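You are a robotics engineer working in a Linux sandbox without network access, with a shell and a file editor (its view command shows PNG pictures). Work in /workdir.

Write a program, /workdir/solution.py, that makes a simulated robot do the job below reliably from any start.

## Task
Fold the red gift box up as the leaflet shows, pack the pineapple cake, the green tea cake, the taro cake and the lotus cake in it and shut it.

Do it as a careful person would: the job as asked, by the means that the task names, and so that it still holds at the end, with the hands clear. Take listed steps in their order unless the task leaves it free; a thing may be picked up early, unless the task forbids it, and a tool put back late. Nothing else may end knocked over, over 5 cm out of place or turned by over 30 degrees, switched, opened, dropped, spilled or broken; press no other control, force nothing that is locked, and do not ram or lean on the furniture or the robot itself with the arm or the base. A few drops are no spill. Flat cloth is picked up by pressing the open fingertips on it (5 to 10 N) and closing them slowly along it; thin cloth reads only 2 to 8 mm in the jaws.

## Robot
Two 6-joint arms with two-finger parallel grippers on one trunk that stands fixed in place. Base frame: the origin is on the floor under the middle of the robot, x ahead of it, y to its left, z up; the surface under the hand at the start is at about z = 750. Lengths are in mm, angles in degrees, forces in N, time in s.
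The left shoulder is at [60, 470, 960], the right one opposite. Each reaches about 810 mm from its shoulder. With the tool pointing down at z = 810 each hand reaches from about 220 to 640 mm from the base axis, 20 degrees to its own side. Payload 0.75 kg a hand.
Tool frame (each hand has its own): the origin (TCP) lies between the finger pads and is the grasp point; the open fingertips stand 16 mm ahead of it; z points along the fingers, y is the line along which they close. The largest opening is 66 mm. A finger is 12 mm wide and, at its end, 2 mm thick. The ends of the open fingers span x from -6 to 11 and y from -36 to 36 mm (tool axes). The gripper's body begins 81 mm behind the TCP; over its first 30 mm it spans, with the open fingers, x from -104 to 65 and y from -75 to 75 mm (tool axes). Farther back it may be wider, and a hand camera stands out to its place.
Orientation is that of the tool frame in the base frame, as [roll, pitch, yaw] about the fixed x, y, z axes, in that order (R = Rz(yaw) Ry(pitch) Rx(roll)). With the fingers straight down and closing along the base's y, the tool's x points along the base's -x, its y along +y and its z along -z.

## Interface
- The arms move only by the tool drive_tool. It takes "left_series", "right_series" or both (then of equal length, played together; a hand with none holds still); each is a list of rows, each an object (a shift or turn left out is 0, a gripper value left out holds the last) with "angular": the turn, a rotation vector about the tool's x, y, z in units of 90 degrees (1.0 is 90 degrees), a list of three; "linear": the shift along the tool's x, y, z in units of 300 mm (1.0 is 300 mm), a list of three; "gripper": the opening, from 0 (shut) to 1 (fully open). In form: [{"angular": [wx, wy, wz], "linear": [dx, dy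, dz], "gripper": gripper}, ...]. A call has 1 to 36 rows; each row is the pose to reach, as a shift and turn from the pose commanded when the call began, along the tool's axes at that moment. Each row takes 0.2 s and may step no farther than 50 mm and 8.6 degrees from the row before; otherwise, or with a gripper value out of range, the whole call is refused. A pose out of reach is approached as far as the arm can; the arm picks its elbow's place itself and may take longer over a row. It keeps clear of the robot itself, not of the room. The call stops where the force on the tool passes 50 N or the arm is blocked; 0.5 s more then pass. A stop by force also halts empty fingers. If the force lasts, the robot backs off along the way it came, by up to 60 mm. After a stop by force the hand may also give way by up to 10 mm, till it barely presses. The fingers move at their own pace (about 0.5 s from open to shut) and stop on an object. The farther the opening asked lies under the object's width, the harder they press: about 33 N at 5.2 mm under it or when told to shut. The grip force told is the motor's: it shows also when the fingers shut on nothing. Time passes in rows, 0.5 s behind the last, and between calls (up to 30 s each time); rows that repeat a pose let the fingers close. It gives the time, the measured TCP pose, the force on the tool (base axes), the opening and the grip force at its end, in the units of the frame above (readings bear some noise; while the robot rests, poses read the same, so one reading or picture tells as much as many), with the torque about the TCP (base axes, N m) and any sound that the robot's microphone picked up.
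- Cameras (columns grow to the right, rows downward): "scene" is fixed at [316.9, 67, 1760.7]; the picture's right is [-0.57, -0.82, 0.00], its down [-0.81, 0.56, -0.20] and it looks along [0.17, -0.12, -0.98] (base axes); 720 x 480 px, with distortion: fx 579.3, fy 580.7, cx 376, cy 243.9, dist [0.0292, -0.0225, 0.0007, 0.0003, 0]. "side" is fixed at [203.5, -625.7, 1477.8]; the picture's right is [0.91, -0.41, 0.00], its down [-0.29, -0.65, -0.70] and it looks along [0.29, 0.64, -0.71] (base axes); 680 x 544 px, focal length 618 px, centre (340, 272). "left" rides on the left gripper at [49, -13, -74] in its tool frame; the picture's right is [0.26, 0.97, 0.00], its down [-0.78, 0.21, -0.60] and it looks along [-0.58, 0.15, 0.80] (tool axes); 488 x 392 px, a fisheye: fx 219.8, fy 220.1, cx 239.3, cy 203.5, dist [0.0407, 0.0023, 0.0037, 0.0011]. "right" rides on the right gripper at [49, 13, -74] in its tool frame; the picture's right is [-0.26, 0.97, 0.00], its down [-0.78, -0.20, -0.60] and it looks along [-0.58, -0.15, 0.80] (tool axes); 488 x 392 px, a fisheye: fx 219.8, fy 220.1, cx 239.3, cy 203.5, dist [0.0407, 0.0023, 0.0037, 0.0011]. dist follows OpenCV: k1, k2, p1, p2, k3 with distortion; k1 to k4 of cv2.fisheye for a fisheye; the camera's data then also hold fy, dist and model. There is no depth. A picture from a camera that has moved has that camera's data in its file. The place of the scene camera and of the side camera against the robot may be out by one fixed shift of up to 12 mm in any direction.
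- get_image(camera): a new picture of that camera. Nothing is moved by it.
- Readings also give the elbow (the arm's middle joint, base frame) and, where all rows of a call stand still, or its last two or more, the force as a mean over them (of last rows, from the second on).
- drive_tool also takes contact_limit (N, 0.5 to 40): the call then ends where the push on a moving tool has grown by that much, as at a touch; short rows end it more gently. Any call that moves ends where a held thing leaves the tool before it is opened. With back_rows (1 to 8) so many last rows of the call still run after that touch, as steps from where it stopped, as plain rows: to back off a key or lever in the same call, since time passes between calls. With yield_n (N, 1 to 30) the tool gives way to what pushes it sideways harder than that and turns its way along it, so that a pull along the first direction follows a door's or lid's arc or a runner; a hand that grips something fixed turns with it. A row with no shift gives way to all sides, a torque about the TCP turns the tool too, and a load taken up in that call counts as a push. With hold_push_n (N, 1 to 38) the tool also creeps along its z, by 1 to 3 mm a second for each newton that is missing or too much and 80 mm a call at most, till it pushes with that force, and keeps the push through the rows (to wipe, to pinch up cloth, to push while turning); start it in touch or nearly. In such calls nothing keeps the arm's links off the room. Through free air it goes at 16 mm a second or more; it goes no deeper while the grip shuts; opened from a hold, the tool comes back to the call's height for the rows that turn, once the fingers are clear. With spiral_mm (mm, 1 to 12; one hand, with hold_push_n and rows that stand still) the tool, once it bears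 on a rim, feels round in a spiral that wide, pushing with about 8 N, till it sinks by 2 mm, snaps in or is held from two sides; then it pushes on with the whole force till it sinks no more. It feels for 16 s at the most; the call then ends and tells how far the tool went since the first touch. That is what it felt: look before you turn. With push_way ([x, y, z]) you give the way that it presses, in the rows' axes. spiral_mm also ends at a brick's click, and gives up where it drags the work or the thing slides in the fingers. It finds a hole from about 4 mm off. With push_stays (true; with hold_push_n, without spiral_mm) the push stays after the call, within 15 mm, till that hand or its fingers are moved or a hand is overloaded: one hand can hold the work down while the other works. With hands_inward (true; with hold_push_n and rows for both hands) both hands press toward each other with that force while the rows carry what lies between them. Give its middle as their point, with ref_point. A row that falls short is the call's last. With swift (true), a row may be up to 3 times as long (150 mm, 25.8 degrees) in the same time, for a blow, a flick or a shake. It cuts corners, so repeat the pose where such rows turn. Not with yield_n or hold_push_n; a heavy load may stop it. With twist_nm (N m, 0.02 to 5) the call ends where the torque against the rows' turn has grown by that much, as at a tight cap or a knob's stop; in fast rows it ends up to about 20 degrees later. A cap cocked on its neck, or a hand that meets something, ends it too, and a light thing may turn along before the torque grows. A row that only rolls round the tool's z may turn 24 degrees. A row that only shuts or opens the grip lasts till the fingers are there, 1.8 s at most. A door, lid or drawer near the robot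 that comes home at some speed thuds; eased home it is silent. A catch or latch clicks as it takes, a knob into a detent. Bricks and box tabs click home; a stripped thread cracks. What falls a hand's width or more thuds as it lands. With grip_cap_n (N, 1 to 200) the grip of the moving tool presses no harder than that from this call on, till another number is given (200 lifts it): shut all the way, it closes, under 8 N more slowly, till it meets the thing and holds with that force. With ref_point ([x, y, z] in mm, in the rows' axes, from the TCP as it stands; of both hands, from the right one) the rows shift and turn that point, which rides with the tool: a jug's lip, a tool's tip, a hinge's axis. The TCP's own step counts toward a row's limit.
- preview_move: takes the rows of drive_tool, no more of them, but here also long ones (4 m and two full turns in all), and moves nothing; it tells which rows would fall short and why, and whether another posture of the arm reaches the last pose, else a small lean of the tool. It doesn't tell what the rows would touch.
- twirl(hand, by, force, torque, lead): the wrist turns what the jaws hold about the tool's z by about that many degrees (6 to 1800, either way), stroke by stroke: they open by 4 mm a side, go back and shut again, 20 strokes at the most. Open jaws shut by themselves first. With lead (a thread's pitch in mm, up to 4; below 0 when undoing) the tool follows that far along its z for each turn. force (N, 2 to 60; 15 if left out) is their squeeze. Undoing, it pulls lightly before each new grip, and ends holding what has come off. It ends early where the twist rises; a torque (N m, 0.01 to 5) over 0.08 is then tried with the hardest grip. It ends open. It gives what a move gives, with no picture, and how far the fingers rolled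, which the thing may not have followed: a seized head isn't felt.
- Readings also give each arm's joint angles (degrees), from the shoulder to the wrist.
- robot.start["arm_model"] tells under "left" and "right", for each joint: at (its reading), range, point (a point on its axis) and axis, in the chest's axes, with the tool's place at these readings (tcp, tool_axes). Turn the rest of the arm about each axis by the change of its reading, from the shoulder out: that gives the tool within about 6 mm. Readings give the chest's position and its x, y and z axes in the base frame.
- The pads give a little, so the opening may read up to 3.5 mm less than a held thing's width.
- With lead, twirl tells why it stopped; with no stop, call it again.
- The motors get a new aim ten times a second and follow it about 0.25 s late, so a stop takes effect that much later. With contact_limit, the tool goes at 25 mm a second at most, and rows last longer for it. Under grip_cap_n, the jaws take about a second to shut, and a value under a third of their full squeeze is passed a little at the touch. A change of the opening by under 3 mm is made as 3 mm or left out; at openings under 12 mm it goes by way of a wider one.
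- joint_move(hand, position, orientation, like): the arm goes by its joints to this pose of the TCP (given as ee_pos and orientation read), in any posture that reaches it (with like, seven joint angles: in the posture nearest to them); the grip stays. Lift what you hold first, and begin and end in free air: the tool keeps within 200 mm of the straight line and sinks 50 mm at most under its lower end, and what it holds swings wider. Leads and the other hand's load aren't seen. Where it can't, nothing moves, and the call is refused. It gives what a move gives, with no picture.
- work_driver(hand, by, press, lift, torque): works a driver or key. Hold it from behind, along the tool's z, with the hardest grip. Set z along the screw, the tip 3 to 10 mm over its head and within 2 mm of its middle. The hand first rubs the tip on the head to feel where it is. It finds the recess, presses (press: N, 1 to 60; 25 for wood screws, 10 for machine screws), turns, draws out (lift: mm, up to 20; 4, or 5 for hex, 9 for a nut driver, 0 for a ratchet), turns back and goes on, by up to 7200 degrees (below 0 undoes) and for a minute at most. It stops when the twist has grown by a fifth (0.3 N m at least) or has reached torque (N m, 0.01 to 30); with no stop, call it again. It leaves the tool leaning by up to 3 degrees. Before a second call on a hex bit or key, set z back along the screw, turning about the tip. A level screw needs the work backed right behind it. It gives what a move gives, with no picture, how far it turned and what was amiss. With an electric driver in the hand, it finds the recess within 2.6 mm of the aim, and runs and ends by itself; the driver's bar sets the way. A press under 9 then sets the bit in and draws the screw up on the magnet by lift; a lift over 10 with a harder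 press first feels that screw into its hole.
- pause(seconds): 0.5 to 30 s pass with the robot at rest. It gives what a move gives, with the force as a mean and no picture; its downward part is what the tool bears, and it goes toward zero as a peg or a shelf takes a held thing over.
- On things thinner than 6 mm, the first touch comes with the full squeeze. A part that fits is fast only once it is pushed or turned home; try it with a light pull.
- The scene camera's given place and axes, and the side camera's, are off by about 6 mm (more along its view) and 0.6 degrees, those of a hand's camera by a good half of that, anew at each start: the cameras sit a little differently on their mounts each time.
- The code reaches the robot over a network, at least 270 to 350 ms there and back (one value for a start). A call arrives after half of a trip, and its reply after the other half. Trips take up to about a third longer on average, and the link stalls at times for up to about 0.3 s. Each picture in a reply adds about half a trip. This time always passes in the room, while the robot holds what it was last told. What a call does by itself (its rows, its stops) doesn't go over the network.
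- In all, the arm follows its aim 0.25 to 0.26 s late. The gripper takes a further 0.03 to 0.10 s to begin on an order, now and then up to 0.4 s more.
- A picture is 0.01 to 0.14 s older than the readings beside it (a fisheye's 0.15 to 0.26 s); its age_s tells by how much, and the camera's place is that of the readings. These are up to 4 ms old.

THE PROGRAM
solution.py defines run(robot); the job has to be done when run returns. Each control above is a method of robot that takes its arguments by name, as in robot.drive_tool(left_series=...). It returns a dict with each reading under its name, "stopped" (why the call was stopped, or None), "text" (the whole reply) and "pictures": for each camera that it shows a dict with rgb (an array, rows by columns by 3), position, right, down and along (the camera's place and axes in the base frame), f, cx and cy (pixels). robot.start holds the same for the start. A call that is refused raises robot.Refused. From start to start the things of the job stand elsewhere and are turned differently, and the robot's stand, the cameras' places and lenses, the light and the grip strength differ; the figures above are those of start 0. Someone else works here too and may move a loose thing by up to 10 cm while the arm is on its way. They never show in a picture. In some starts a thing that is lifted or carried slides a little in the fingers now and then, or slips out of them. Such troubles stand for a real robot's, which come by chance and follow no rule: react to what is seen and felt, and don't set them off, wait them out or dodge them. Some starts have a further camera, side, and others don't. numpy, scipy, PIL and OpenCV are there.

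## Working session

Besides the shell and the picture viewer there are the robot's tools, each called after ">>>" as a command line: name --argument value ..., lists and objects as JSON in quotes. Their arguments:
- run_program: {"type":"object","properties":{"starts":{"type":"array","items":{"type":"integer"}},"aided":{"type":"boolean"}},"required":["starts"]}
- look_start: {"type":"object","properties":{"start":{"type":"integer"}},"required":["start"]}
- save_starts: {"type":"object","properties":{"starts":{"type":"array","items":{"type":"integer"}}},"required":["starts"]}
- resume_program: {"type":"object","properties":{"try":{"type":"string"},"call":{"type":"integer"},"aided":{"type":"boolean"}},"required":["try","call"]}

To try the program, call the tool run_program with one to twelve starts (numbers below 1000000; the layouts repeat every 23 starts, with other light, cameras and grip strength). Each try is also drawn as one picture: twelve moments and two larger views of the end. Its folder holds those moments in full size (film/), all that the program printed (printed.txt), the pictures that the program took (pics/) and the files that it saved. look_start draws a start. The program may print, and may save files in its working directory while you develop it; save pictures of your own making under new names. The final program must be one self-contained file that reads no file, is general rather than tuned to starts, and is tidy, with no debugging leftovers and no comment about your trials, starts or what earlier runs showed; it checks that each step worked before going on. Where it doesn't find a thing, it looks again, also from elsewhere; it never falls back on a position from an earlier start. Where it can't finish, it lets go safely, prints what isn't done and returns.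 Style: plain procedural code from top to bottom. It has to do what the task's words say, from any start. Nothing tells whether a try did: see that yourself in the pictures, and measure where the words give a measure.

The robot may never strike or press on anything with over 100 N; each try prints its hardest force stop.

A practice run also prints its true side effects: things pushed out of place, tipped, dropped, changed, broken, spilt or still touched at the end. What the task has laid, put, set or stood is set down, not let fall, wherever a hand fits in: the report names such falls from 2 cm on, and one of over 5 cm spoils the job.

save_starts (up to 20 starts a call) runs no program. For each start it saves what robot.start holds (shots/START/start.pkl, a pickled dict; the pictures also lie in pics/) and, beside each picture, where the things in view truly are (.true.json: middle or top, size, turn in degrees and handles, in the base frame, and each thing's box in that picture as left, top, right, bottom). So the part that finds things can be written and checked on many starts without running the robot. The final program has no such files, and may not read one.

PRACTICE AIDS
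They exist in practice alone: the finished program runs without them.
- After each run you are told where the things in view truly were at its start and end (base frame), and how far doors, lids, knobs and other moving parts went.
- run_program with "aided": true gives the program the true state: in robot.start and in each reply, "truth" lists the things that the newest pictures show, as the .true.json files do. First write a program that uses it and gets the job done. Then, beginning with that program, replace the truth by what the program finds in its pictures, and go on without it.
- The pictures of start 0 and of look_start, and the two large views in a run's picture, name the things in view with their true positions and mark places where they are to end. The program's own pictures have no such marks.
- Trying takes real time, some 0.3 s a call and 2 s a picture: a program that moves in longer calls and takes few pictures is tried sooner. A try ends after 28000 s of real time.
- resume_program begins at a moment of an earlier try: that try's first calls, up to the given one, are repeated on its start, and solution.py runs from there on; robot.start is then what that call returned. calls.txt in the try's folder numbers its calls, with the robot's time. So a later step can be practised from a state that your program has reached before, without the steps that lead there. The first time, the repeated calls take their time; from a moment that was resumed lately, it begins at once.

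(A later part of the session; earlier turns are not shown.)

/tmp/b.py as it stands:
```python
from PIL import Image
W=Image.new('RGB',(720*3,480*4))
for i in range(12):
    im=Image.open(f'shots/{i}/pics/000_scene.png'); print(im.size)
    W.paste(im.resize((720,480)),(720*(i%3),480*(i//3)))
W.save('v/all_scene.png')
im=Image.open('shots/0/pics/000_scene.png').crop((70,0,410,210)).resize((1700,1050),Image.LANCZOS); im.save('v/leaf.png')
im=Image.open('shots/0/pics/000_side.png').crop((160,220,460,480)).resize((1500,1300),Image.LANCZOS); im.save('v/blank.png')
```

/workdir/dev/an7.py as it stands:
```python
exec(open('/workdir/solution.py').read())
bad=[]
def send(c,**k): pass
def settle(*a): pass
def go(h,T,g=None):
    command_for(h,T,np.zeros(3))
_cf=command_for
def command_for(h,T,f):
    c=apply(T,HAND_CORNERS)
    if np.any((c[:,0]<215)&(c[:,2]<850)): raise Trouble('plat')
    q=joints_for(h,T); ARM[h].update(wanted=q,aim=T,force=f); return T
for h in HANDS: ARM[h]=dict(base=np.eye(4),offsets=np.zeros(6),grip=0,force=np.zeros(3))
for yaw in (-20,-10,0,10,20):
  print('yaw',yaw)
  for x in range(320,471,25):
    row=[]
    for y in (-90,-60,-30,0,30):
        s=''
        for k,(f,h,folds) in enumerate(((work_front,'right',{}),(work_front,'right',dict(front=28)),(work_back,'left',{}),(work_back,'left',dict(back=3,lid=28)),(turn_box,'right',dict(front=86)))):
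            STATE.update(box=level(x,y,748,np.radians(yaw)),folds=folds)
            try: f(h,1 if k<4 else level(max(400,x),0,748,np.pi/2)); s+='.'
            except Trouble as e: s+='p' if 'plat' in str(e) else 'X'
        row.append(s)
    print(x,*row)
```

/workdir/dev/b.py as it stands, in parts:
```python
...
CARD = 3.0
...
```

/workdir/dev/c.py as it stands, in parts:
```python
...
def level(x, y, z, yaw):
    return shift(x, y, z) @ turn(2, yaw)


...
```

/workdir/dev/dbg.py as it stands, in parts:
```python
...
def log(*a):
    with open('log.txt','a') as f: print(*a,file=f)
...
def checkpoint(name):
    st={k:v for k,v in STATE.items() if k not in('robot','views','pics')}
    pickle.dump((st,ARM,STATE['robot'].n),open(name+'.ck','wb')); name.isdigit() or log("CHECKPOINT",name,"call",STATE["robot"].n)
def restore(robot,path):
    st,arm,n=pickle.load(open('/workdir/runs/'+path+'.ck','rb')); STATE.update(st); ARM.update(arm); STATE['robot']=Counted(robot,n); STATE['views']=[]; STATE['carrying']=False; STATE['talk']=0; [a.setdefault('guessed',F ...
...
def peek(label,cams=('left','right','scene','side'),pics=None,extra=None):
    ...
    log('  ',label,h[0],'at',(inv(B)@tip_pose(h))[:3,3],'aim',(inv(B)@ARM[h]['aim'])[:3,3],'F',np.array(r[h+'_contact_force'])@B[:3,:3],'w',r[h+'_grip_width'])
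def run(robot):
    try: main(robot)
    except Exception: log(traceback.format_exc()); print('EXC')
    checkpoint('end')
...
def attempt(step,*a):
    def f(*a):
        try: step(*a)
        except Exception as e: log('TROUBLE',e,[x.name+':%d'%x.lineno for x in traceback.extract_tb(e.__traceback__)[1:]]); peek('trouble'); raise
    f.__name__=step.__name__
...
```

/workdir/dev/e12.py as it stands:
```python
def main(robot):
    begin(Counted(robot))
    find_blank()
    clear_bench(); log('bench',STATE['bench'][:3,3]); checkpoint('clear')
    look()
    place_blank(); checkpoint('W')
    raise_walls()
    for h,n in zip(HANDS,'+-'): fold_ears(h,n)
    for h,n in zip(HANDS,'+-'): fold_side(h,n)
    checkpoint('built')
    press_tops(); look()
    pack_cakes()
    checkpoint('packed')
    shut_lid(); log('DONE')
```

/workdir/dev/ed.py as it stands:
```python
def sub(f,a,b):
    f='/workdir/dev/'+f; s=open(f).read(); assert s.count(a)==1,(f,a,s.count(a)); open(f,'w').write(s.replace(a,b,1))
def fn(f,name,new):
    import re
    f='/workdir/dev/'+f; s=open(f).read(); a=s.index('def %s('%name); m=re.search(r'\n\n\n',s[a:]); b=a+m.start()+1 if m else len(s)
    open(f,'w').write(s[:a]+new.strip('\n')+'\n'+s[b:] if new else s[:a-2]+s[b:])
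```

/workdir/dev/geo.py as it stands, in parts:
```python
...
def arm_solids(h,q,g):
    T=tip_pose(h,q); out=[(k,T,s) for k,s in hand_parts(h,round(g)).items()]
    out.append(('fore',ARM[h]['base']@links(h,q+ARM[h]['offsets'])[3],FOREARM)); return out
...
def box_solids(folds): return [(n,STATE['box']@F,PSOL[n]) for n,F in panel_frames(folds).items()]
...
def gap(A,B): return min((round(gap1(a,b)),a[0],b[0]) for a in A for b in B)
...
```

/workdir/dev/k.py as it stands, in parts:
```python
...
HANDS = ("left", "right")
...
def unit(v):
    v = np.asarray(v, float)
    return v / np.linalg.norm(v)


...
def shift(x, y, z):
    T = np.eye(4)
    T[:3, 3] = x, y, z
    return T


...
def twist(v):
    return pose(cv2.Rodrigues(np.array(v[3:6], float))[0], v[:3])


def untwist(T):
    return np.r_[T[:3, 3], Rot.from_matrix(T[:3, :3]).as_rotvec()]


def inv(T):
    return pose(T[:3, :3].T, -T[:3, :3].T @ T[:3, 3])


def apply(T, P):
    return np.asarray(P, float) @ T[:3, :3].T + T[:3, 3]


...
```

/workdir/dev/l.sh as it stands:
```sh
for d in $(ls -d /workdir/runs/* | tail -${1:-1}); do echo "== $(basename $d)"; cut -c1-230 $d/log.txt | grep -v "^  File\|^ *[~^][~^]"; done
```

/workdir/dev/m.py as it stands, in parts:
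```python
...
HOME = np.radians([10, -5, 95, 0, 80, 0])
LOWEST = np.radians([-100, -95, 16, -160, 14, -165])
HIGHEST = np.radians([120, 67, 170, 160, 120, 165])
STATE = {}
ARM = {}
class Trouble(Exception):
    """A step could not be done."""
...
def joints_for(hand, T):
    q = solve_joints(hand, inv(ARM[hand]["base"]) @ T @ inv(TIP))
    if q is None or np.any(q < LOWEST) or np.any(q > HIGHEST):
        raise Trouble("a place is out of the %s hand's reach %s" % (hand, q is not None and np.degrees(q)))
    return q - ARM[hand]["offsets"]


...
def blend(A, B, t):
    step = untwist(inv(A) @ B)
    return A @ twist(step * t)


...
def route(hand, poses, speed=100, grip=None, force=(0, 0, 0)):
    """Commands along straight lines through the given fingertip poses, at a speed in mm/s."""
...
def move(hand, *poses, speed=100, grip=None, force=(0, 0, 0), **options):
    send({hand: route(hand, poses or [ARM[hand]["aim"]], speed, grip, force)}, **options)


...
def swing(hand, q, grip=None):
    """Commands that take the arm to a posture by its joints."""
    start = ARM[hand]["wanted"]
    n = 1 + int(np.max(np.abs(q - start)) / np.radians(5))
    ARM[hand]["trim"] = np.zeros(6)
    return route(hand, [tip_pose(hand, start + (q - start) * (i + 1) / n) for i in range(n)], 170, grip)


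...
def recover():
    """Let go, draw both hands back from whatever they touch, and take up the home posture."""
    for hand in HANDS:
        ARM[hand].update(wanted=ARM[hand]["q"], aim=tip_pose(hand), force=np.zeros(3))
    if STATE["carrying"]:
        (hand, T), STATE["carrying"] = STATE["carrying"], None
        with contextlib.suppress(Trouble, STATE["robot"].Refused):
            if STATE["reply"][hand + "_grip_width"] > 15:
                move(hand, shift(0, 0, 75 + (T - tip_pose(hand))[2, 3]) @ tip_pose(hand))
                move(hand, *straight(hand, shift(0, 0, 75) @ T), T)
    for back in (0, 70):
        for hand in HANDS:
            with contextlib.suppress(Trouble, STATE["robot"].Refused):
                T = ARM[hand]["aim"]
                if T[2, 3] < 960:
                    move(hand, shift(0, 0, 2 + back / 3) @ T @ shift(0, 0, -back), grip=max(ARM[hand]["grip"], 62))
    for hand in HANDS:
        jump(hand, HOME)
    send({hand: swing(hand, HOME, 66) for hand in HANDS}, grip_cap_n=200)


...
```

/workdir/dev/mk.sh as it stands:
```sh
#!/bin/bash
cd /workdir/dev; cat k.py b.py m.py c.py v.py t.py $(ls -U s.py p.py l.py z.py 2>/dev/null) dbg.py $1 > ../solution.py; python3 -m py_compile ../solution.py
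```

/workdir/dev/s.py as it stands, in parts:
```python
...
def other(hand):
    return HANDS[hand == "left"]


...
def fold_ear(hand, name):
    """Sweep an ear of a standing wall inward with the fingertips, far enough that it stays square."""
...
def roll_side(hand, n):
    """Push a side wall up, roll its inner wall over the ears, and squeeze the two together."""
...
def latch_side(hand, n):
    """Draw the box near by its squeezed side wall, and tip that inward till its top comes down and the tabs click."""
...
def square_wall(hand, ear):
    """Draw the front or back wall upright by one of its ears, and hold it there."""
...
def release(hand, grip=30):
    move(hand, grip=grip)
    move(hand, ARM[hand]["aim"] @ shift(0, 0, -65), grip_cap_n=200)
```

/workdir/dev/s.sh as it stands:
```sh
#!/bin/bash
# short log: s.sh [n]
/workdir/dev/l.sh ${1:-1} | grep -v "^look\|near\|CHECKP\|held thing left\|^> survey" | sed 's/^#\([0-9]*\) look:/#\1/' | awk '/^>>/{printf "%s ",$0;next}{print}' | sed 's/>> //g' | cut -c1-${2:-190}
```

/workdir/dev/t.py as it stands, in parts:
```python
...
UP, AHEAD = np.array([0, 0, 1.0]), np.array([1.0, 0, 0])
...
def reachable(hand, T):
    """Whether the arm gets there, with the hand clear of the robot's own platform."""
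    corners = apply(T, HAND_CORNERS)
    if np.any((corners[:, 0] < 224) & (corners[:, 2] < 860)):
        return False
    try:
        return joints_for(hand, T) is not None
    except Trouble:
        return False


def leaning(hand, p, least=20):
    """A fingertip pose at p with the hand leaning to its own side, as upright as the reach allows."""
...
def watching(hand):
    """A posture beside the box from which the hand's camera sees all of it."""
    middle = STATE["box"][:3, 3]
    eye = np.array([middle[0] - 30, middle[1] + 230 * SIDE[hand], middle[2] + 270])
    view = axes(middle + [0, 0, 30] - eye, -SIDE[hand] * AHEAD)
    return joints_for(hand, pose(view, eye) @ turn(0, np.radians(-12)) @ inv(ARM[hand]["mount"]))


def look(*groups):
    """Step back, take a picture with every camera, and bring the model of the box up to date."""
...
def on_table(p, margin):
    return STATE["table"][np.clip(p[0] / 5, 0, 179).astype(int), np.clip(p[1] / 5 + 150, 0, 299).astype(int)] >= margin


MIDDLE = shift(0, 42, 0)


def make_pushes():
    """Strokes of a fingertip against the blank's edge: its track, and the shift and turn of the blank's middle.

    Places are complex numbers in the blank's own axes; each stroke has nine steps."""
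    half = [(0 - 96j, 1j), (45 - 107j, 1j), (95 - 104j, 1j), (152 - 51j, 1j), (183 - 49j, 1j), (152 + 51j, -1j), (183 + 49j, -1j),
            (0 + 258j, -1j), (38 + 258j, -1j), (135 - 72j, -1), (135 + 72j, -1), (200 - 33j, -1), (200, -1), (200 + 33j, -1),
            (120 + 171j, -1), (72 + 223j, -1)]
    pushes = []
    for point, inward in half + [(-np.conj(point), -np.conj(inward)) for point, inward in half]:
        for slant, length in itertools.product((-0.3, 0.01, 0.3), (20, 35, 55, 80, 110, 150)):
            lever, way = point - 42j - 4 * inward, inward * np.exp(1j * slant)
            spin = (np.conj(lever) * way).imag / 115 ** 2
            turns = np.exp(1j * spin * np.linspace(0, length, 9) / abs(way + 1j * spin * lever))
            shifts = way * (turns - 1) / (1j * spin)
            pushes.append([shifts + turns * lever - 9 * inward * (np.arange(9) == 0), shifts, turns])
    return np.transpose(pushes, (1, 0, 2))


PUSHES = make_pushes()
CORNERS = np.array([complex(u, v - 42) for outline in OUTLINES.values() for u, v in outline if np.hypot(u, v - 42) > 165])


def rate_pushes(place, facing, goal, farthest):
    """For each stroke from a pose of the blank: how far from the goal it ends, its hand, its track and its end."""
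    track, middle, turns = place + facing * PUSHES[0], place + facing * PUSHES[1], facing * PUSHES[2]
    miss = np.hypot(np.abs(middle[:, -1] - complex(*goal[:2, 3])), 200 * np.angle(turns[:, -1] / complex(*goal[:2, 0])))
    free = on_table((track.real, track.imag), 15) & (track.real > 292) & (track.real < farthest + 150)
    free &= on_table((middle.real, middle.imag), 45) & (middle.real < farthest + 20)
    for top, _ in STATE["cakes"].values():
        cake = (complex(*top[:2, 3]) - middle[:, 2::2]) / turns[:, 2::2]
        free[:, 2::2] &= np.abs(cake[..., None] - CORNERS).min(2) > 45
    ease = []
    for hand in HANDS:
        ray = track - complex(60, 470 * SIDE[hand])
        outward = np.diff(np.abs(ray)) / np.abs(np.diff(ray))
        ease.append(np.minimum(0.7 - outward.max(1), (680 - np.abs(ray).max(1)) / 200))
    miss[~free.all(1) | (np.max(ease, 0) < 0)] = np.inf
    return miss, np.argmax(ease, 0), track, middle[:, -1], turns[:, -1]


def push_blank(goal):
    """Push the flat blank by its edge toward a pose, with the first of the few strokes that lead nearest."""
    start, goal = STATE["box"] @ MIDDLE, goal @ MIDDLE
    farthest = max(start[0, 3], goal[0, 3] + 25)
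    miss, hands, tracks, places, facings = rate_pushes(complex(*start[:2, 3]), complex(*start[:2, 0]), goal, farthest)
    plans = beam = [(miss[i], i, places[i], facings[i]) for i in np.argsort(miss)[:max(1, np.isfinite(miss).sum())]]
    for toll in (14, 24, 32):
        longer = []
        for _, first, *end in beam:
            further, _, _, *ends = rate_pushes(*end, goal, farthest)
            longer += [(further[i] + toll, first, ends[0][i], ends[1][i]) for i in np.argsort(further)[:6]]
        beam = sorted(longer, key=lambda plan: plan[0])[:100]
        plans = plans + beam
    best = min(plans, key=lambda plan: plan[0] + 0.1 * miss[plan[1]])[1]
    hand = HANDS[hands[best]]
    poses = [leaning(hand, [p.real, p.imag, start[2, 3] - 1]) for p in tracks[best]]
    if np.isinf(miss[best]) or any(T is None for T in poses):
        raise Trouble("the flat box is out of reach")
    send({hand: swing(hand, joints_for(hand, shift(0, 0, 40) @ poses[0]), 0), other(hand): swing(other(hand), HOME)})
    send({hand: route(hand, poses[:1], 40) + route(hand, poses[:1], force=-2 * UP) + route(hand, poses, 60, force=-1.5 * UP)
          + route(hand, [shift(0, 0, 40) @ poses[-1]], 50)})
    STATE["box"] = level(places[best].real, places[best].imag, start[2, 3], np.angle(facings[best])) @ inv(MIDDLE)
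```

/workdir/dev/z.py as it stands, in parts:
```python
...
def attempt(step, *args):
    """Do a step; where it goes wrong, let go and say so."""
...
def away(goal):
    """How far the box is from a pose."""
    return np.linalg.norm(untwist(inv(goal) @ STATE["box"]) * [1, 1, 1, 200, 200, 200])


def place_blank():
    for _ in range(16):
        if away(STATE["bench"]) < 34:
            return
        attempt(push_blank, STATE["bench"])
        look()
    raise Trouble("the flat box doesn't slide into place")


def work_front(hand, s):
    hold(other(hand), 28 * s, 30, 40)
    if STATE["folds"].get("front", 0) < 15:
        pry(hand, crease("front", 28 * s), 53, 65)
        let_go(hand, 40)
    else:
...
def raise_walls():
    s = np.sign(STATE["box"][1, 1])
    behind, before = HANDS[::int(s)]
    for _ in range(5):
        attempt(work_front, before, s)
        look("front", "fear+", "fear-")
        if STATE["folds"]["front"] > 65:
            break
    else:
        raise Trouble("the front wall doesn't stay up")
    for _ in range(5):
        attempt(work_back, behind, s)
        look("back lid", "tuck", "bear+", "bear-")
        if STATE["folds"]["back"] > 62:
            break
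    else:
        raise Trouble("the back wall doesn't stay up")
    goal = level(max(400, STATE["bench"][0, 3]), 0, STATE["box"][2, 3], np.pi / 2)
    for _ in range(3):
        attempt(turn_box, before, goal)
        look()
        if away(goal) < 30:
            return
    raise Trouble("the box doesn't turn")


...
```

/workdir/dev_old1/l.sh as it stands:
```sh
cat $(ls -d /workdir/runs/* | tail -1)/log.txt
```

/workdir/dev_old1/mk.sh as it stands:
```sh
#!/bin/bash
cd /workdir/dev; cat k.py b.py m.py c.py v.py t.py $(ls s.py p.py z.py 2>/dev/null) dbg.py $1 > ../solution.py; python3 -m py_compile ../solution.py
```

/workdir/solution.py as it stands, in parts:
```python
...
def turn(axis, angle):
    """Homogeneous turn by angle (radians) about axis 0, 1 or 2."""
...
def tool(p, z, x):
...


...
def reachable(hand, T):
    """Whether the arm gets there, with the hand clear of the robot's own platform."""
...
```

```bash
cd /workdir; dev/s.sh 2
```

```text
== 064_start10
found (2s, 8 pics) p[440. 212.] err [5.8 6.1] 0  g[308. 324.] err [ 2.8 -0.4] 3  t[ 469. -294.] err [3.3 2. ] 0  l[ 543. -445.] err [5.9 5.2] -7 
54 park pineapple bench [378.  -30.  750.6]
#0  | box 355 -42 751 -85 t0
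75 push_blank #1  | box 316 -82 752 -61 t0
84 push_blank #2  | box 309 -63 752 -49 t0
93 push_blank #3  | box 286 -40 752 -29 t0
102 push_blank #4  | box 289 -23 752 -16 t0
111 push_blank #5  | box 313 17 752 -4 t0
120 push_blank    ! 123 stopped in row 14 (left hand): the force on the tool passed its limit at 64 N (the readings are from after the stop); the commanded pose is now the measured one
TROUBLE stopped in row 14 (left hand): the force on the tool passed its limit at 64 N (the readings are from after the stop); the commanded pose is now the measured one ['push_blank:795', 's
#6 trouble:  | box 312 10 752 -4 t0
#7  | box 312 10 752 -4 t0
138 push_blank    ! 141 stopped in row 14 (left hand): the force on the tool passed its limit at 59 N (the readings are from after the stop); the commanded pose is now the measured one
TROUBLE stopped in row 14 (left hand): the force on the tool passed its limit at 59 N (the readings are from after the stop); the commanded pose is now the measured one ['push_blank:795', 's
#8 trouble:  | box 312 10 752 -4 t0
#9  | box 312 10 752 -4 t0
156 push_blank    ! 159 stopped in row 13 (left hand): the force on the tool passed its limit at 64 N (the readings are from after the stop); the commanded pose is now the measured one
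TROUBLE stopped in row 13 (left hand): the force on the tool passed its limit at 64 N (the readings are from after the stop); the commanded pose is now the measured one ['push_blank:795', 's
#10 trouble:  | box 312 10 752 -4 t0
#11  | box 312 10 752 -4 t0
174 push_blank    ! 177 stopped in row 14 (left hand): the force on the tool passed its limit at 59 N (the readings are from after the stop); the commanded pose is now the measured one
TROUBLE stopped in row 14 (left hand): the force on the tool passed its limit at 59 N (the readings are from after the stop); the commanded pose is now the measured one ['push_blank:795', 's
#12 trouble:  | box 312 10 752 -4 t0
#13  | box 312 10 752 -4 t0
192 push_blank    ! 195 stopped in row 13 (left hand): the force on the tool passed its limit at 58 N (the readings are from after the stop); the commanded pose is now the measured one
TROUBLE stopped in row 13 (left hand): the force on the tool passed its limit at 58 N (the readings are from after the stop); the commanded pose is now the measured one ['push_blank:795', 's
#14 trouble:  | box 312 10 752 -4 t0
#15  | box 312 10 752 -4 t0
210 push_blank    ! 213 stopped in row 13 (left hand): the force on the tool passed its limit at 63 N (the readings are from after the stop); the commanded pose is now the measured one
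TROUBLE stopped in row 13 (left hand): the force on the tool passed its limit at 63 N (the readings are from after the stop); the commanded pose is now the measured one ['push_blank:795', 's
#16 trouble:  | box 312 10 752 -4 t0
#17  | box 312 10 752 -4 t0
228 push_blank    ! 231 stopped in row 13 (left hand): the force on the tool passed its limit at 62 N (the readings are from after the stop); the commanded pose is now the measured one
TROUBLE stopped in row 13 (left hand): the force on the tool passed its limit at 62 N (the readings are from after the stop); the commanded pose is now the measured one ['push_blank:795', 's
#18 trouble:  | box 312 10 752 -4 t0
#19  | box 312 10 752 -4 t0
246 push_blank    ! 249 stopped in row 13 (left hand): the force on the tool passed its limit at 65 N (the readings are from after the stop); the commanded pose is now the measured one
TROUBLE stopped in row 13 (left hand): the force on the tool passed its limit at 65 N (the readings are from after the stop); the commanded pose is now the measured one ['push_blank:795', 's
#20 trouble:  | box 312 10 752 -4 t0
#21  | box 312 10 752 -4 t0
264 push_blank    ! 267 stopped in row 14 (left hand): the force on the tool passed its limit at 68 N (the readings are from after the stop); the commanded pose is now the measured one
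TROUBLE stopped in row 14 (left hand): the force on the tool passed its limit at 68 N (the readings are from after the stop); the commanded pose is now the measured one ['push_blank:795', 's
#22 trouble:  | box 312 10 752 -4 t0
#23  | box 312 10 752 -4 t0
282 push_blank    ! 285 stopped in row 13 (left hand): the force on the tool passed its limit at 61 N (the readings are from after the stop); the commanded pose is now the measured one
TROUBLE stopped in row 13 (left hand): the force on the tool passed its limit at 61 N (the readings are from after the stop); the commanded pose is now the measured one ['push_blank:795', 's
#24 trouble:  | box 312 10 752 -4 t0
#25  | box 312 10 752 -4 t0
300 push_blank    ! 303 stopped in row 13 (left hand): the force on the tool passed its limit at 70 N (the readings are from after the stop); the commanded pose is now the measured one
TROUBLE stopped in row 13 (left hand): the force on the tool passed its limit at 70 N (the readings are from after the stop); the commanded pose is now the measured one ['push_blank:795', 's
#26 trouble:  | box 312 10 752 -4 t0
#27  | box 312 10 752 -4 t0
Traceback (most recent call last):
<run_path>.Trouble: the flat box doesn't slide into place

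== 064_start13
found (2s, 8 pics) p[559. 212.] err [-1.9 -3.4] 0  g[362. 309.] err [ -5.1 -10.2] 1  t[ 361. -256.] err [-4.9  3.3] 0  l[ 497. -407.] err [-5.6 -1.8] 0 
54 park taro 67 park pineapple bench [362.  -30.  742.5]
#0  | box 399 -41 743 28 t0
85 push_blank #1  | box 381 -4 743 15 t0
94 push_blank #2  | box 377 1 743 13 t0
103 push_blank #3  | box 346 -2 743 2 t0
112 work_front right #4 front=6 | box 346 -2 743 2 t0
129 work_front right #5 front=30 | box 346 -2 743 2 t0
144 work_front right #6 fear+=-36 fear-=-36 front=81 | box 347 -2 743 2 t0
157 work_back left #7 lid=24 tuck=13 | box 347 -2 743 2 t0
176 work_back left #8 back=79 bear+=-33 bear-=-33 lid=-43 tuck=8 | box 346 -2 743 2 t0
193 turn_box right #9 bear+=-30 | box 399 1 744 88 t1
206 work_ears left #10 bear+=86 fear+=79 | box 399 1 743 88 t0
222 work_ears right TROUBLE a place is out of the right hand's reach [47.1 39.1 97.  13.1 13.2 39.4] ['work_ears:1464', 'fold_ear:952', 'command_for:312', 'joints_for:286']
#11 trouble:  | box 399 1 743 88 t0
#12 bear+=67 bear-=-30 fear+=61 | box 398 3 743 88 t0
243 work_ears right TROUBLE a place is out of the right hand's reach [47.  38.5 97.9 16.7 13.9 35.9] ['work_ears:1464', 'fold_ear:952', 'command_for:312', 'joints_for:286']
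#13 trouble: fear-=-34 front=79 | box 398 3 743 88 t0
#14  | box 397 4 743 88 t0
264 work_ears right TROUBLE a place is out of the right hand's reach [47.1 38.6 97.7 16.2 13.9 36.4] ['work_ears:1464', 'fold_ear:952', 'command_for:312', 'joints_for:286']
#15 trouble: fear-=-32 | box 398 4 743 88 t0
#16  | box 397 5 743 88 t0
285 work_ears right TROUBLE a place is out of the right hand's reach [47.3 38.6 97.6 15.8 13.9 36.9] ['work_ears:1464', 'fold_ear:952', 'command_for:312', 'joints_for:286']
#17 trouble: fear-=-19 | box 397 5 743 88 t0
#18 bear-=-29 fear-=-27 | box 396 7 743 88 t0
Traceback (most recent call last):
<run_path>.Trouble: the ears don't stay in
```

```bash
cd /workdir/dev
python3 - <<'E'
from ed import *
sub('t.py','MIDDLE = shift(0, 42, 0)\n','''MIDDLE = shift(0, 42, 0)


def drag_blank(goal):
    """Drag the flat blank toward a pose, with the fingertips of both hands pressed on it."""
    spots = [(u, v) for v, wide in ((-80, 110), (-30, 180), (30, 180), (80, 110), (130, 70), (175, 100), (235, 50))
             for u in np.linspace(-wide, wide, 1 + wide // 20)]
    start = STATE["box"] @ MIDDLE
    way = untwist(inv(start) @ goal @ MIDDLE)
    for share in (1, 0.7, 0.5, 0.35, 0.2):
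        path = [start @ twist(way * share * t) @ inv(MIDDLE) for t in np.linspace(0, 1, 7)]
        tracks = [np.array([apply(T, [u, v, CARD + 1]) for T in path]) for u, v in spots]
        tracks = [P for P in tracks if all(295 < p[0] < max(goal[0, 3] + 160, start[0, 3] + 60) and on_table(p, 20) for p in P)]
        usable = [[P for P in tracks if all(leaning(hand, p) is not None for p in P)] for hand in HANDS]
        pairs = [(np.min(P[:, 1] - Q[:, 1]), P, Q) for P in usable[0] for Q in usable[1]]
        apart, *pair = max(pairs, key=lambda pair: pair[0], default=[0])
        if apart > 170:
            break
    else:
        raise Trouble("the flat box can't be reached with both hands")
    poses = {hand: [leaning(hand, p) for p in P] for hand, P in zip(HANDS, pair)}
    send({hand: swing(hand, joints_for(hand, shift(0, 0, 40) @ poses[hand][0]), 0) for hand in HANDS})
    send({hand: route(hand, poses[hand][:1], 50) + route(hand, poses[hand][:1], force=-8 * UP) for hand in HANDS})
    send({hand: [(command_for(hand, blend(A, B, t), 2 * unit(B[:3, 3] - A[:3, 3]) - 8 * UP), 0)
                 for A, B in zip(poses[hand], poses[hand][1:]) for t in (0.33, 0.67, 1)] for hand in HANDS}, contact_limit=30)
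    send({hand: route(hand, [poses[hand][-1]]) + route(hand, [shift(0, 0, 40) @ poses[hand][-1]]) for hand in HANDS})
    STATE["box"] = path[-1]
''')
sub('t.py','''    send({hand: route(hand, poses[:1], 40) + route(hand, poses[:1], force=-2 * UP) + route(hand, poses, 60, force=-1.5 * UP)
          + route(hand, [shift(0, 0, 40) @ poses[-1]], 50)})
''','''    move(hand, poses[0], speed=40, force=-1.5 * UP)
    move(hand, *poses, speed=25, force=-1.5 * UP, contact_limit=20)
    move(hand, shift(0, 0, 40) @ poses[-1])
''')
sub('t.py','0.7 - outward','0.6 - outward')
sub('t.py','''.min(2) > 45
''','''.min(2) > 45
        free &= np.abs(track - complex(*top[:2, 3])) > 60
''')
fn('z.py','place_blank','''def place_blank():
    """Drag the blank to the bench; where the fingertips slip on it, push it by its edge."""
    step, fallback = drag_blank, push_blank
    for _ in range(16):
        before = STATE["box"]
        if away(STATE["bench"]) < 34:
            return
        done = attempt(step, STATE["bench"])
        expected = away(before)
        look()
        if not done or away(before) < 0.35 * expected:
            step, fallback = fallback, step
    raise Trouble("the flat box doesn't slide into place")
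''')
sub('m.py','''    for back in (0, 70):
        for hand in HANDS:
            with contextlib.suppress(Trouble, STATE["robot"].Refused):
                T = ARM[hand]["aim"]
                if T[2, 3] < 960:
                    move(hand, shift(0, 0, 2 + back / 3) @ T @ shift(0, 0, -back), grip=max(ARM[hand]["grip"], 62))
''','''    widths = {hand: STATE["reply"][hand + "_grip_width"] for hand in HANDS}
    for back in (0, 70):
        for hand in HANDS:
            with contextlib.suppress(Trouble, STATE["robot"].Refused):
                T = ARM[hand]["aim"]
                if T[2, 3] < 960:
                    move(hand, shift(0, 0, 2 + back / 3) @ T @ shift(0, 0, -back), grip=min(66, widths[hand] + 22) * (widths[hand] > 0.7))
''')
sub('m.py','-160, 14, -165','-160, 7, -165')
sub('t.py','return joints_for(hand, T) is not None','return joints_for(hand, T)[4] > np.radians(15)')
sub('dbg.py','def run(robot):\n','def print(*a,**k):\n    if k or a==("EXC",) or "MOCK" in globals() or "TR" in globals() or "bad" in globals(): __import__("builtins").print(*a,**k)\ndef run(robot):\n')
sub('dbg.py',"log('TROUBLE',e,","log('TROUBLE',re.sub('the force on the tool passed its|\\\\(the readings.*','',str(e)),")
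E
sed -i 's/held thing left/   ! .*stopped/' s.sh; ./mk.sh e12.py
cat > an8.py <<'E'
exec(open('an7.py').read().split('for yaw')[0])
lo=[]
_c=command_for
def command_for(h,T,f):
    _c(h,T,f); lo.append(np.degrees(ARM[h]['wanted'][4]))
for name in ('fear+','bear+'):
  for x in (390,410,450):
    row=[]
    for y in (-15,0,15):
      for yaw in (85,95):
        STATE.update(box=level(x,y,745,np.radians(yaw)),folds={'front':80,'back':79,name:-33}); lo.clear()
        try: fold_ear('left',name); row.append('%d@%d/%d'%(min(lo),np.argmin(lo),len(lo)))
        except Trouble as e: row.append('X')
    print(name,x,*row)
E
python3 an8.py
```

```text
fear+ 390 17@32/41 13@32/41 16@32/41 12@32/41 15@32/41 10@32/41
fear+ 410 20@32/41 15@32/41 19@32/41 14@32/41 18@32/41 12@32/41
fear+ 450 25@32/41 20@32/41 24@32/41 18@32/41 23@32/41 17@32/41
bear+ 390 30@6/41 X 31@9/41 X 31@8/41 X
bear+ 410 31@5/41 23@8/41 32@5/41 24@8/41 33@6/41 25@8/41
bear+ 450 34@5/41 25@5/41 35@5/41 26@6/41 35@5/41 27@6/41
```

```bash
cd /workdir/dev; sed -i 's/max(400, STATE\["bench"\]/max(410, STATE["bench"]/' z.py; cat > e17.py <<'E'
def main(robot):
    restore(robot,'056_start9/279')
    log({k:round(v) for k,v in STATE['folds'].items()})
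    global roll
    r0=roll
    def roll(*a):
        STATE.update(talk=6,cams=('left','scene'))
        r0(*a)
    roll_side_=roll_side
    hand,n,far='left','+','-'
    square_wall(other(hand), "fear" + far)
    release(other(hand)); peek('sq')
    square_wall(other(hand), "bear" + far)
    move(other(hand), force=-12 * UP); peek('sq')
    roll_side(hand, n)
    STATE['talk']=0
    checkpoint('squeezed')
    release(other(hand))
    send({other(hand): swing(other(hand), watching(other(hand)), 66)})
    STATE.update(talk=30,cams=('right','scene')); peek('rel')
    latch_side(hand, n)
E
./mk.sh e17.py
```

```text
(no output)
```

>>> resume_program --try "056_start9" --call 279 --aided true

```text
start 9: the program ran to its end; ended at 654 s after 87 calls; force stops 0; side effects: none; picture: runs/065_start9/film.png
truly, at the start (base frame, mm): red gift box middle [341.0, 117.0, 742.0], turned -70.0 degrees; pineapple cake middle [498.0, 358.0, 751.0], turned 29.0 degrees; red gift box inside top [345.0, 119.0, 743.0], turned -70.0 degrees; green tea cake middle [398.0, 380.0, 751.0], turned 122.0 degrees; taro cake middle [307.0, -188.0, 751.0], turned 107.0 degrees; lotus cake middle [450.0, -161.0, 751.0], turned 150.0 degrees; red gift box left back ear middle [378.0, 246.0, 742.0], turned to 0.0 degrees (shut 90.0, open 0.0); red gift box left lid wing middle [458.0, 263.0, 742.0], turned to 0.0 degrees (shut 90.0, open 0.0); red gift box left inner wall middle [281.0, 281.0, 742.0], turned to 0.0 degrees (shut 90.0, open 0.0); red gift box left wall top middle [291.0, 253.0, 742.0], turned to 0.0 degrees (shut 90.0, open 0.0); red gift box left outer wall middle [301.0, 225.0, 742.0], turned to -0.0 degrees (shut 90.0, open 0.0); red gift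 box right front ear middle [304.0, -12.0, 742.0], turned to -0.0 degrees (shut 90.0, open 0.0); red gift box right outer wall middle [381.0, 9.0, 742.0], turned to -0.0 degrees (shut 90.0, open 0.0); red gift box right wall top middle [391.0, -19.0, 742.0], turned to 0.0 degrees (shut 90.0, open 0.0); red gift box lid middle [491.0, 172.0, 742.0], turned to -0.0 degrees (shut 90.0, open 0.0); red gift box right inner wall middle [401.0, -46.0, 742.0], turned to 0.0 degrees (shut 90.0, open 0.0)
truly, at the end (base frame, mm): red gift box middle [411.0, 45.0, 742.0], turned 92.0 degrees; pineapple cake middle [464.0, 409.0, 751.0], turned 29.0 degrees; red gift box inside top [407.0, 45.0, 743.0], turned 92.0 degrees; green tea cake middle [343.0, 444.0, 751.0], turned 122.0 degrees; taro cake middle [347.0, -303.0, 751.0], turned 106.0 degrees; lotus cake middle [466.0, -300.0, 751.0], turned 151.0 degrees; red gift box right wall top middle [409.0, 131.0, 795.0], turned to 78.7 degrees (shut 90.0, open 0.0); red gift box right inner wall middle [409.0, 127.0, 770.0], turned to 100.4 degrees (shut 90.0, open 0.0); red gift box right outer wall middle [409.0, 134.0, 768.0], turned to 89.6 degrees (shut 90.0, open 0.0); red gift box right front ear middle [440.0, 131.0, 768.0], turned to 89.5 degrees (shut 90.0, open 0.0); red gift box right lid wing middle [319.0, 139.0, 833.0], turned to 1.0 degrees (shut 90.0, open 0.0); red gift box front wall middle [466.0, 47.0, 768.0], turned to 87.9 degrees (shut 90.0, open 0.0); red gift box back wall middle [358.0, 44.0, 768.0], turned to 91.3 degrees (shut 90.0, open 0.0); red gift box lid middle [322.0, 43.0, 833.0], turned to -45.2 degrees (shut 90.0, open 0.0); red gift box left lid wing middle [324.0, -53.0, 833.0], turned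 to 1.0 degrees (shut 90.0, open 0.0); red gift box tuck flap middle [270.0, 42.0, 886.0], turned to -1.4 degrees (shut 90.0, open 0.0)
truly, parts that move: red gift box left back ear turns from 90 (shut) to 0 (open) degrees: 0 at the start, -37.6 to 171.8 on the way, 87.5 at the end; red gift box left lid wing turns from 90 (shut) to 0 (open) degrees: 0 at the start, 0 to 7.1 on the way, 1 at the end; red gift box left inner wall turns from 90 (shut) to 0 (open) degrees: 0 at the start, 0 to 0 on the way, -0 at the end; red gift box left wall top turns from 90 (shut) to 0 (open) degrees: 0 at the start, 0 to 0 on the way, 0 at the end; red gift box left outer wall turns from 90 (shut) to 0 (open) degrees: -0 at the start, -0 to 0.6 on the way, 0.6 at the end; red gift box right front ear turns from 90 (shut) to 0 (open) degrees: -0 at the start, -74.9 to 153.8 on the way, 89.5 at the end; red gift box right outer wall turns from 90 (shut) to 0 (open) degrees: -0 at the start, -0 to 90.6 on the way, 89.6 at the end; red gift box right wall top turns from 90 (shut) to 0 (open) degrees: 0 at the start, 0 to 80.2 on the way, 78.7 at the end
```

```bash
cd /workdir; dev/l.sh | cut -c1-200| sed 's/; the commanded.*//' | head -70
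```

```text
== 065_start9
{'front': 75, 'fear+': 85, 'fear-': 84, 'back': 63, 'lid': -45, 'tuck': 0, 'bear+': 94, 'bear-': 96, 'outer+': 0, 'inner+': 26}
#0 sq: back=63 bear-=89 fear-=79 front=83 lid=-45 | box 418 3 742 90 t0
#1 sq: back=90 | box 413 4 742 93 t0
    l at [194.3  -1.5  14.5] aim [83.8  0.  18.8] F [4.4 3.1 2.5] w 0.0
#2 t: inner+=24 | box 414 3 742 92 t0
    l at [146.8   0.7  73.6] aim [83.8  0.  18.8] F [ 4.1  2.1 -1. ] w 25.2
#3 t: fear+=78 inner+=49 outer+=34 top+=13 | box 414 2 742 93 t0
    l at [84.4  0.1 73.5] aim [83.8  0.  18.8] F [4.4 3.2 2.4] w 60.3
#4 t: bear+=89 fear+=88 inner+=52 outer+=86 | box 413 2 742 93 t0
    l at [77.3  0.  56.3] aim [83.8  0.  18.8] F [4.6 4.  2.1] w 54.8
#5 t: inner+=81 outer+=84 top+=15 | box 413 2 742 93 t0
    l at [75.6 -0.2 34.3] aim [83.8  0.  18.8] F [4.4 5.2 2.9] w 41.1
#6 t: inner+=116 outer+=86 | box 413 2 742 93 t0
   ! 319 stopped in row 6 (left hand): the held thing left the tool
    l at [81.2  0.8 19.9] aim [83.8  0.  18.8] F [2.7 3.1 5.6] w 25.5
#7 t: bear-=87 inner+=128 outer+=90 top+=30 | box 412 4 742 94 t0
    l at [85.2  0.2 17.7] aim [83.8  0.  18.8] F [7.4 4.9 5. ] w 12.9
#8 t: inner+=123 top+=50 | box 413 4 742 93 t0
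    l at [86.9 -1.4 17.3] aim [83.8  0.  18.8] F [4.9 3.7 3.3] w 8.1
#9 t: fear+=90 top+=57 | box 414 4 742 93 t0
CHECKPOINT squeezed call 328
#10 rel: back=92 front=81 inner+=121 | box 412 3 742 92 t0
    l at [85.6  0.2 17.6] aim [86.1 -0.8 17.5] F [-5.2 -5.  -0.9] w 8.1
#11 t: top+=58 | box 410 47 743 92 t0
    l at [87.1 -1.7 16.6] aim [88.7 -0.8 17. ] F [ 5.2  4.  15.9] w 10.7
#12 t: inner+=113 top+=67 | box 412 48 742 91 t0
    l at [88.7 -1.6 16.1] aim [90.2 -0.8 16.7] F [ 4.6  2.5 15.7] w 14.1
#13 t: inner+=108 top+=72 | box 412 48 742 91 t0
    l at [90.3 -1.6 15.4] aim [91.7 -0.8 16.4] F [ 5.9  4.6 16.5] w 17.8
#14 t: front=83 inner+=102 top+=78 | box 412 48 742 91 t0
   ! 349 heard: click, click
    l at [91.  -2.  14.7] aim [93.3 -0.8 16.1] F [ 6.8  3.9 15.3] w 21.8
#15 t: inner+=101 top+=80 | box 412 47 742 91 t0
    l at [92.2 -2.2 14.1] aim [95.2 -0.8 15.8] F [ 5.1  2.5 14.2] w 25.5
#16 t:  | box 412 47 742 91 t0
    l at [95.2 -1.  14.9] aim [95.2 -0.8 15.8] F [7.2 4.7 3.5] w 39.6
#17 t: front=88 | box 412 47 742 91 t0
    l at [86.5 -0.1 14.6] aim [86.1 -0.8 17.5] F [-5.4 -4.7 -3.3] w 39.6
#18 t:  | box 411 45 742 92 t0
    l at [86.3 -0.3 14.6] aim [86.1 -0.8 17.5] F [-6.3 -5.4 -3.2] w 59.6
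#19 t:  | box 411 45 742 92 t0
    l at [86.7 -0.8 80.1] aim [85.7 -1.  82.5] F [-0.5 -0.2 -3.4] w 59.6
#20 t:  | box 411 45 742 92 t0
CHECKPOINT end call 366
```

```bash
cd /workdir/dev
cat geo.py
```

```text
from scipy.spatial import ConvexHull
import itertools, functools
def _box(x,y,z): return np.array(list(itertools.product(x,y,z)),float)
def _solid(V):
    H=ConvexHull(V); pts=[]
    for s in H.simplices:
        for a,b in ((0,1),(1,2),(0,2)):
            pts+=list(np.linspace(V[s[a]],V[s[b]],2+int(np.linalg.norm(V[s[a]]-V[s[b]])/7)))
    return V,np.unique(H.equations.round(4),axis=0),np.unique(np.round(pts),axis=0),H
@functools.lru_cache(None)
def hand_parts(h,g):
    P={'bar':_box((-30,22),(-75,75),(-132,-97)),'d405':_box((-107,-62),(-22,22),(-152,-108)),'stem':_box((-62,-20),(-12,12),(-140,-110)),
       'fish':_box((38,63),(-14*SIDE[h]-12,-14*SIDE[h]+12),(-112,-85)),'motor':_box((-24,24),(-30,30),(-232,-130))}
    for s in (1,-1):
        P['fing%+d'%s]=np.vstack([_box(x,(s*g/2,s*(g/2+t)),(z,)) for x,t,z in (((-5.5,5.5),2,0),((-28,25),19,-58),((-25,22),24,-97))])
    return {k:_solid(v) for k,v in P.items()}
FOREARM=_solid(_box((-22,22),(-30,30),(0,305)))
def arm_solids(h,q,g):
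    T=tip_pose(h,q); out=[(k,T,s) for k,s in hand_parts(h,round(g)).items()]
    out.append(('fore',ARM[h]['base']@links(h,q+ARM[h]['offsets'])[3],FOREARM)); return out
PSOL={n:_solid(np.array([[u,v,z] for u,v in p[4] for z in (0,3)],float)) for n,p in PANELS.items()}
def box_solids(folds): return [(n,STATE['box']@F,PSOL[n]) for n,F in panel_frames(folds).items()]
PLAT=[('plat',np.eye(4),_solid(_box((100,200),(-550,550),(800,835))))]
def gap1(a,b):
    T=inv(b[1])@a[1]
    ca,cb=a[2][0].mean(0),b[2][0].mean(0)
    d=np.linalg.norm(apply(T,ca)-cb)-np.linalg.norm(a[2][0]-ca,axis=1).max()-np.linalg.norm(b[2][0]-cb,axis=1).max()
    if d>30: return d
    return min((apply(T,a[2][2])@b[2][1][:,:3].T+b[2][1][:,3]).max(1).min(),(apply(inv(T),b[2][2])@a[2][1][:,:3].T+a[2][1][:,3]).max(1).min())
def gap(A,B): return min((round(gap1(a,b)),a[0],b[0]) for a in A for b in B)
def draw(solids,eye,size=480,span=560):
    B=STATE['box']; z=-unit(eye); x=unit(np.cross(z,[0,0,1]) if abs(z[2])<.99 else [1,0,0]); V=inv(B@pose(np.c_[x,np.cross(z,x),z],[0,20,80]))
    im=np.full((size,size,3),235,np.uint8); zb=np.full((size,size),1e9); Y,X=np.mgrid[:size,:size]
    for n,T,s in solids:
        P=apply(V@T,s[0])*size/span+[size/2,size/2,0]; col=np.array((60,60,230) if n in PANELS else (230,160,60) if n=='d405' else (60,200,60) if n=='fish' else (150,150,150))
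        for tri in s[3].simplices:
            t=P[tri]; nn=np.cross(t[1]-t[0],t[2]-t[0])
            if abs(nn[2])<1e-3: continue
            m=np.zeros((size,size),np.uint8); cv2.fillConvexPoly(m,np.round(t[:,:2]).astype(np.int32),1)
            i=np.nonzero(m); d=np.clip(t[0,2]-(nn[0]*(i[1]-t[0,0])+nn[1]*(i[0]-t[0,1]))/nn[2],t[:,2].min(),t[:,2].max()); k=d<zb[i]
            zb[i[0][k],i[1][k]]=d[k]; im[i[0][k],i[1][k]]=col*(.45+.55*abs(unit(nn)@unit([.4,.6,1])))
    im[np.abs(cv2.Laplacian(np.minimum(zb,1e3),-1))>8]=0
    return im
```

```bash
cd /workdir/dev; cat > an9.py <<'E'
exec(open('/workdir/solution.py').read()); exec(open('geo.py').read()); bad=1
for h in HANDS: ARM[h]=dict(base=np.eye(4),offsets=np.zeros(6),grip=0,force=np.zeros(3))
STATE['box']=level(412,0,748,np.pi/2)
F={'front':85,'back':88,'lid':-43,'outer+':90,'top+':57,'inner+':122,'outer-':90,'top-':90,'inner-':90,'fear+':90,'fear-':90,'bear+':90,'bear-':90}
B=box_solids(F); res=[]
for v0,phi in ((0,0),(15,0),(25,0),(15,10),(25,10),(0,15),(-20,-15),(-25,-25)):
  S=arm_solids('left',joints_for('left',tool([86,v0,17],[0,-np.tan(np.radians(phi)),-1],[0,1,0])),8)
  gs=gap(S,[b for b in B if b[0] in('lid','wing+','tuck','back','front')]); res=[]
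  for v1,tilt,head,roll in itertools.product((-38,-28) if v0>=0 else (28,38),(42,50,58),(-25,-12,0,12,25),(-90,-60,-30,0,30,60,90)):
    t,a=np.radians([tilt,head]); T=tool([84,v1,58],[np.sin(t)*np.cos(a),np.sin(t)*np.sin(a),-np.cos(t)],-UP)@turn(2,np.radians(roll))
    if not reachable('right',T): continue
    q=joints_for('right',T); P=arm_solids('right',q,0)
    g=gap(S,P)
    if g[0]<4: continue
    gb=gap(P,[b for b in B if b[0] not in('outer+','top+','inner+','fear+','bear+')])
    res.append((min(g[0],gb[0]),v1,tilt,head,roll,g,gb,np.degrees(q[3:]).round()))
  print(v0,phi,gs)
  for r in sorted(res,key=lambda r:-r[0])[:3]: print('   ',*r)
E
time python3 an9.py
```

```text
0 0 (19, 'fish', 'wing+')
15 0 (12, 'fish', 'lid')
    4 -38 58 12 -60 (4, 'bar', 'd405') (5, 'bar', 'front') [  67.   53. -158.]
    1 -38 58 12 -30 (4, 'bar', 'd405') (1, 'fish', 'front') [  67.   53. -128.]
25 0 (7, 'fish', 'lid')
    4 -38 58 12 -60 (4, 'bar', 'd405') (5, 'bar', 'front') [  67.   53. -158.]
    4 -28 58 12 -60 (4, 'bar', 'd405') (8, 'fing+1', 'front') [  69.   52. -160.]
    1 -38 58 12 -30 (5, 'bar', 'd405') (1, 'fish', 'front') [  67.   53. -128.]
15 10 (-1, 'fish', 'lid')
    7 -38 50 12 -30 (7, 'bar', 'bar') (8, 'fing-1', 'front') [  54.   54. -116.]
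    5 -38 58 12 -60 (6, 'bar', 'd405') (5, 'bar', 'front') [  67.   53. -158.]
    4 -38 50 12 60 (4, 'bar', 'bar') (10, 'fing-1', 'front') [ 53.  55. -25.]
25 10 (-4, 'fish', 'lid')
    9 -38 58 12 60 (9, 'bar', 'bar') (9, 'bar', 'front') [ 66.  54. -37.]
    8 -38 50 12 -30 (11, 'bar', 'bar') (8, 'fing-1', 'front') [  54.   54. -116.]
    6 -28 58 12 -60 (6, 'bar', 'd405') (8, 'fing+1', 'front') [  69.   52. -160.]
0 15 (-1, 'fish', 'lid')
    5 -38 50 12 -30 (5, 'bar', 'bar') (8, 'fing-1', 'front') [  54.   54. -116.]
    4 -38 58 12 -60 (4, 'bar', 'd405') (5, 'bar', 'front') [  67.   53. -158.]
    1 -38 58 12 -30 (5, 'bar', 'd405') (1, 'fish', 'front') [  67.   53. -128.]
-20 -15 (2, 'fing-1', 'front')
    4 28 58 0 90 (6, 'bar', 'd405') (4, 'bar', 'back') [ 90.  34. -26.]
    2 38 50 12 -60 (7, 'motor', 'bar') (2, 'bar', 'lid') [  64.   43. -157.]
    -1 28 50 -12 90 (7, 'bar', 'd405') (-1, 'bar', 'lid') [77. 19. -3.]Traceback (most recent call last):
  File "/workdir/dev/an9.py", line 7, in <module>
    S=arm_solids('left',joints_for('left',tool([86,v0,17],[0,-np.tan(np.radians(phi)),-1],[0,1,0])),8)
                        ~~~~~~~~~~^^^^^^^^^^^^^^^^^^^^^^^^^^^^^^^^^^^^^^^^^^^^^^^^^^^^^^^^^^^^^^^^^
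  File "<string>", line 286, in joints_for
Trouble: a place is out of the left hand's reach False

real	0m3.443s
user	0m3.518s
sys	0m0.060s
```

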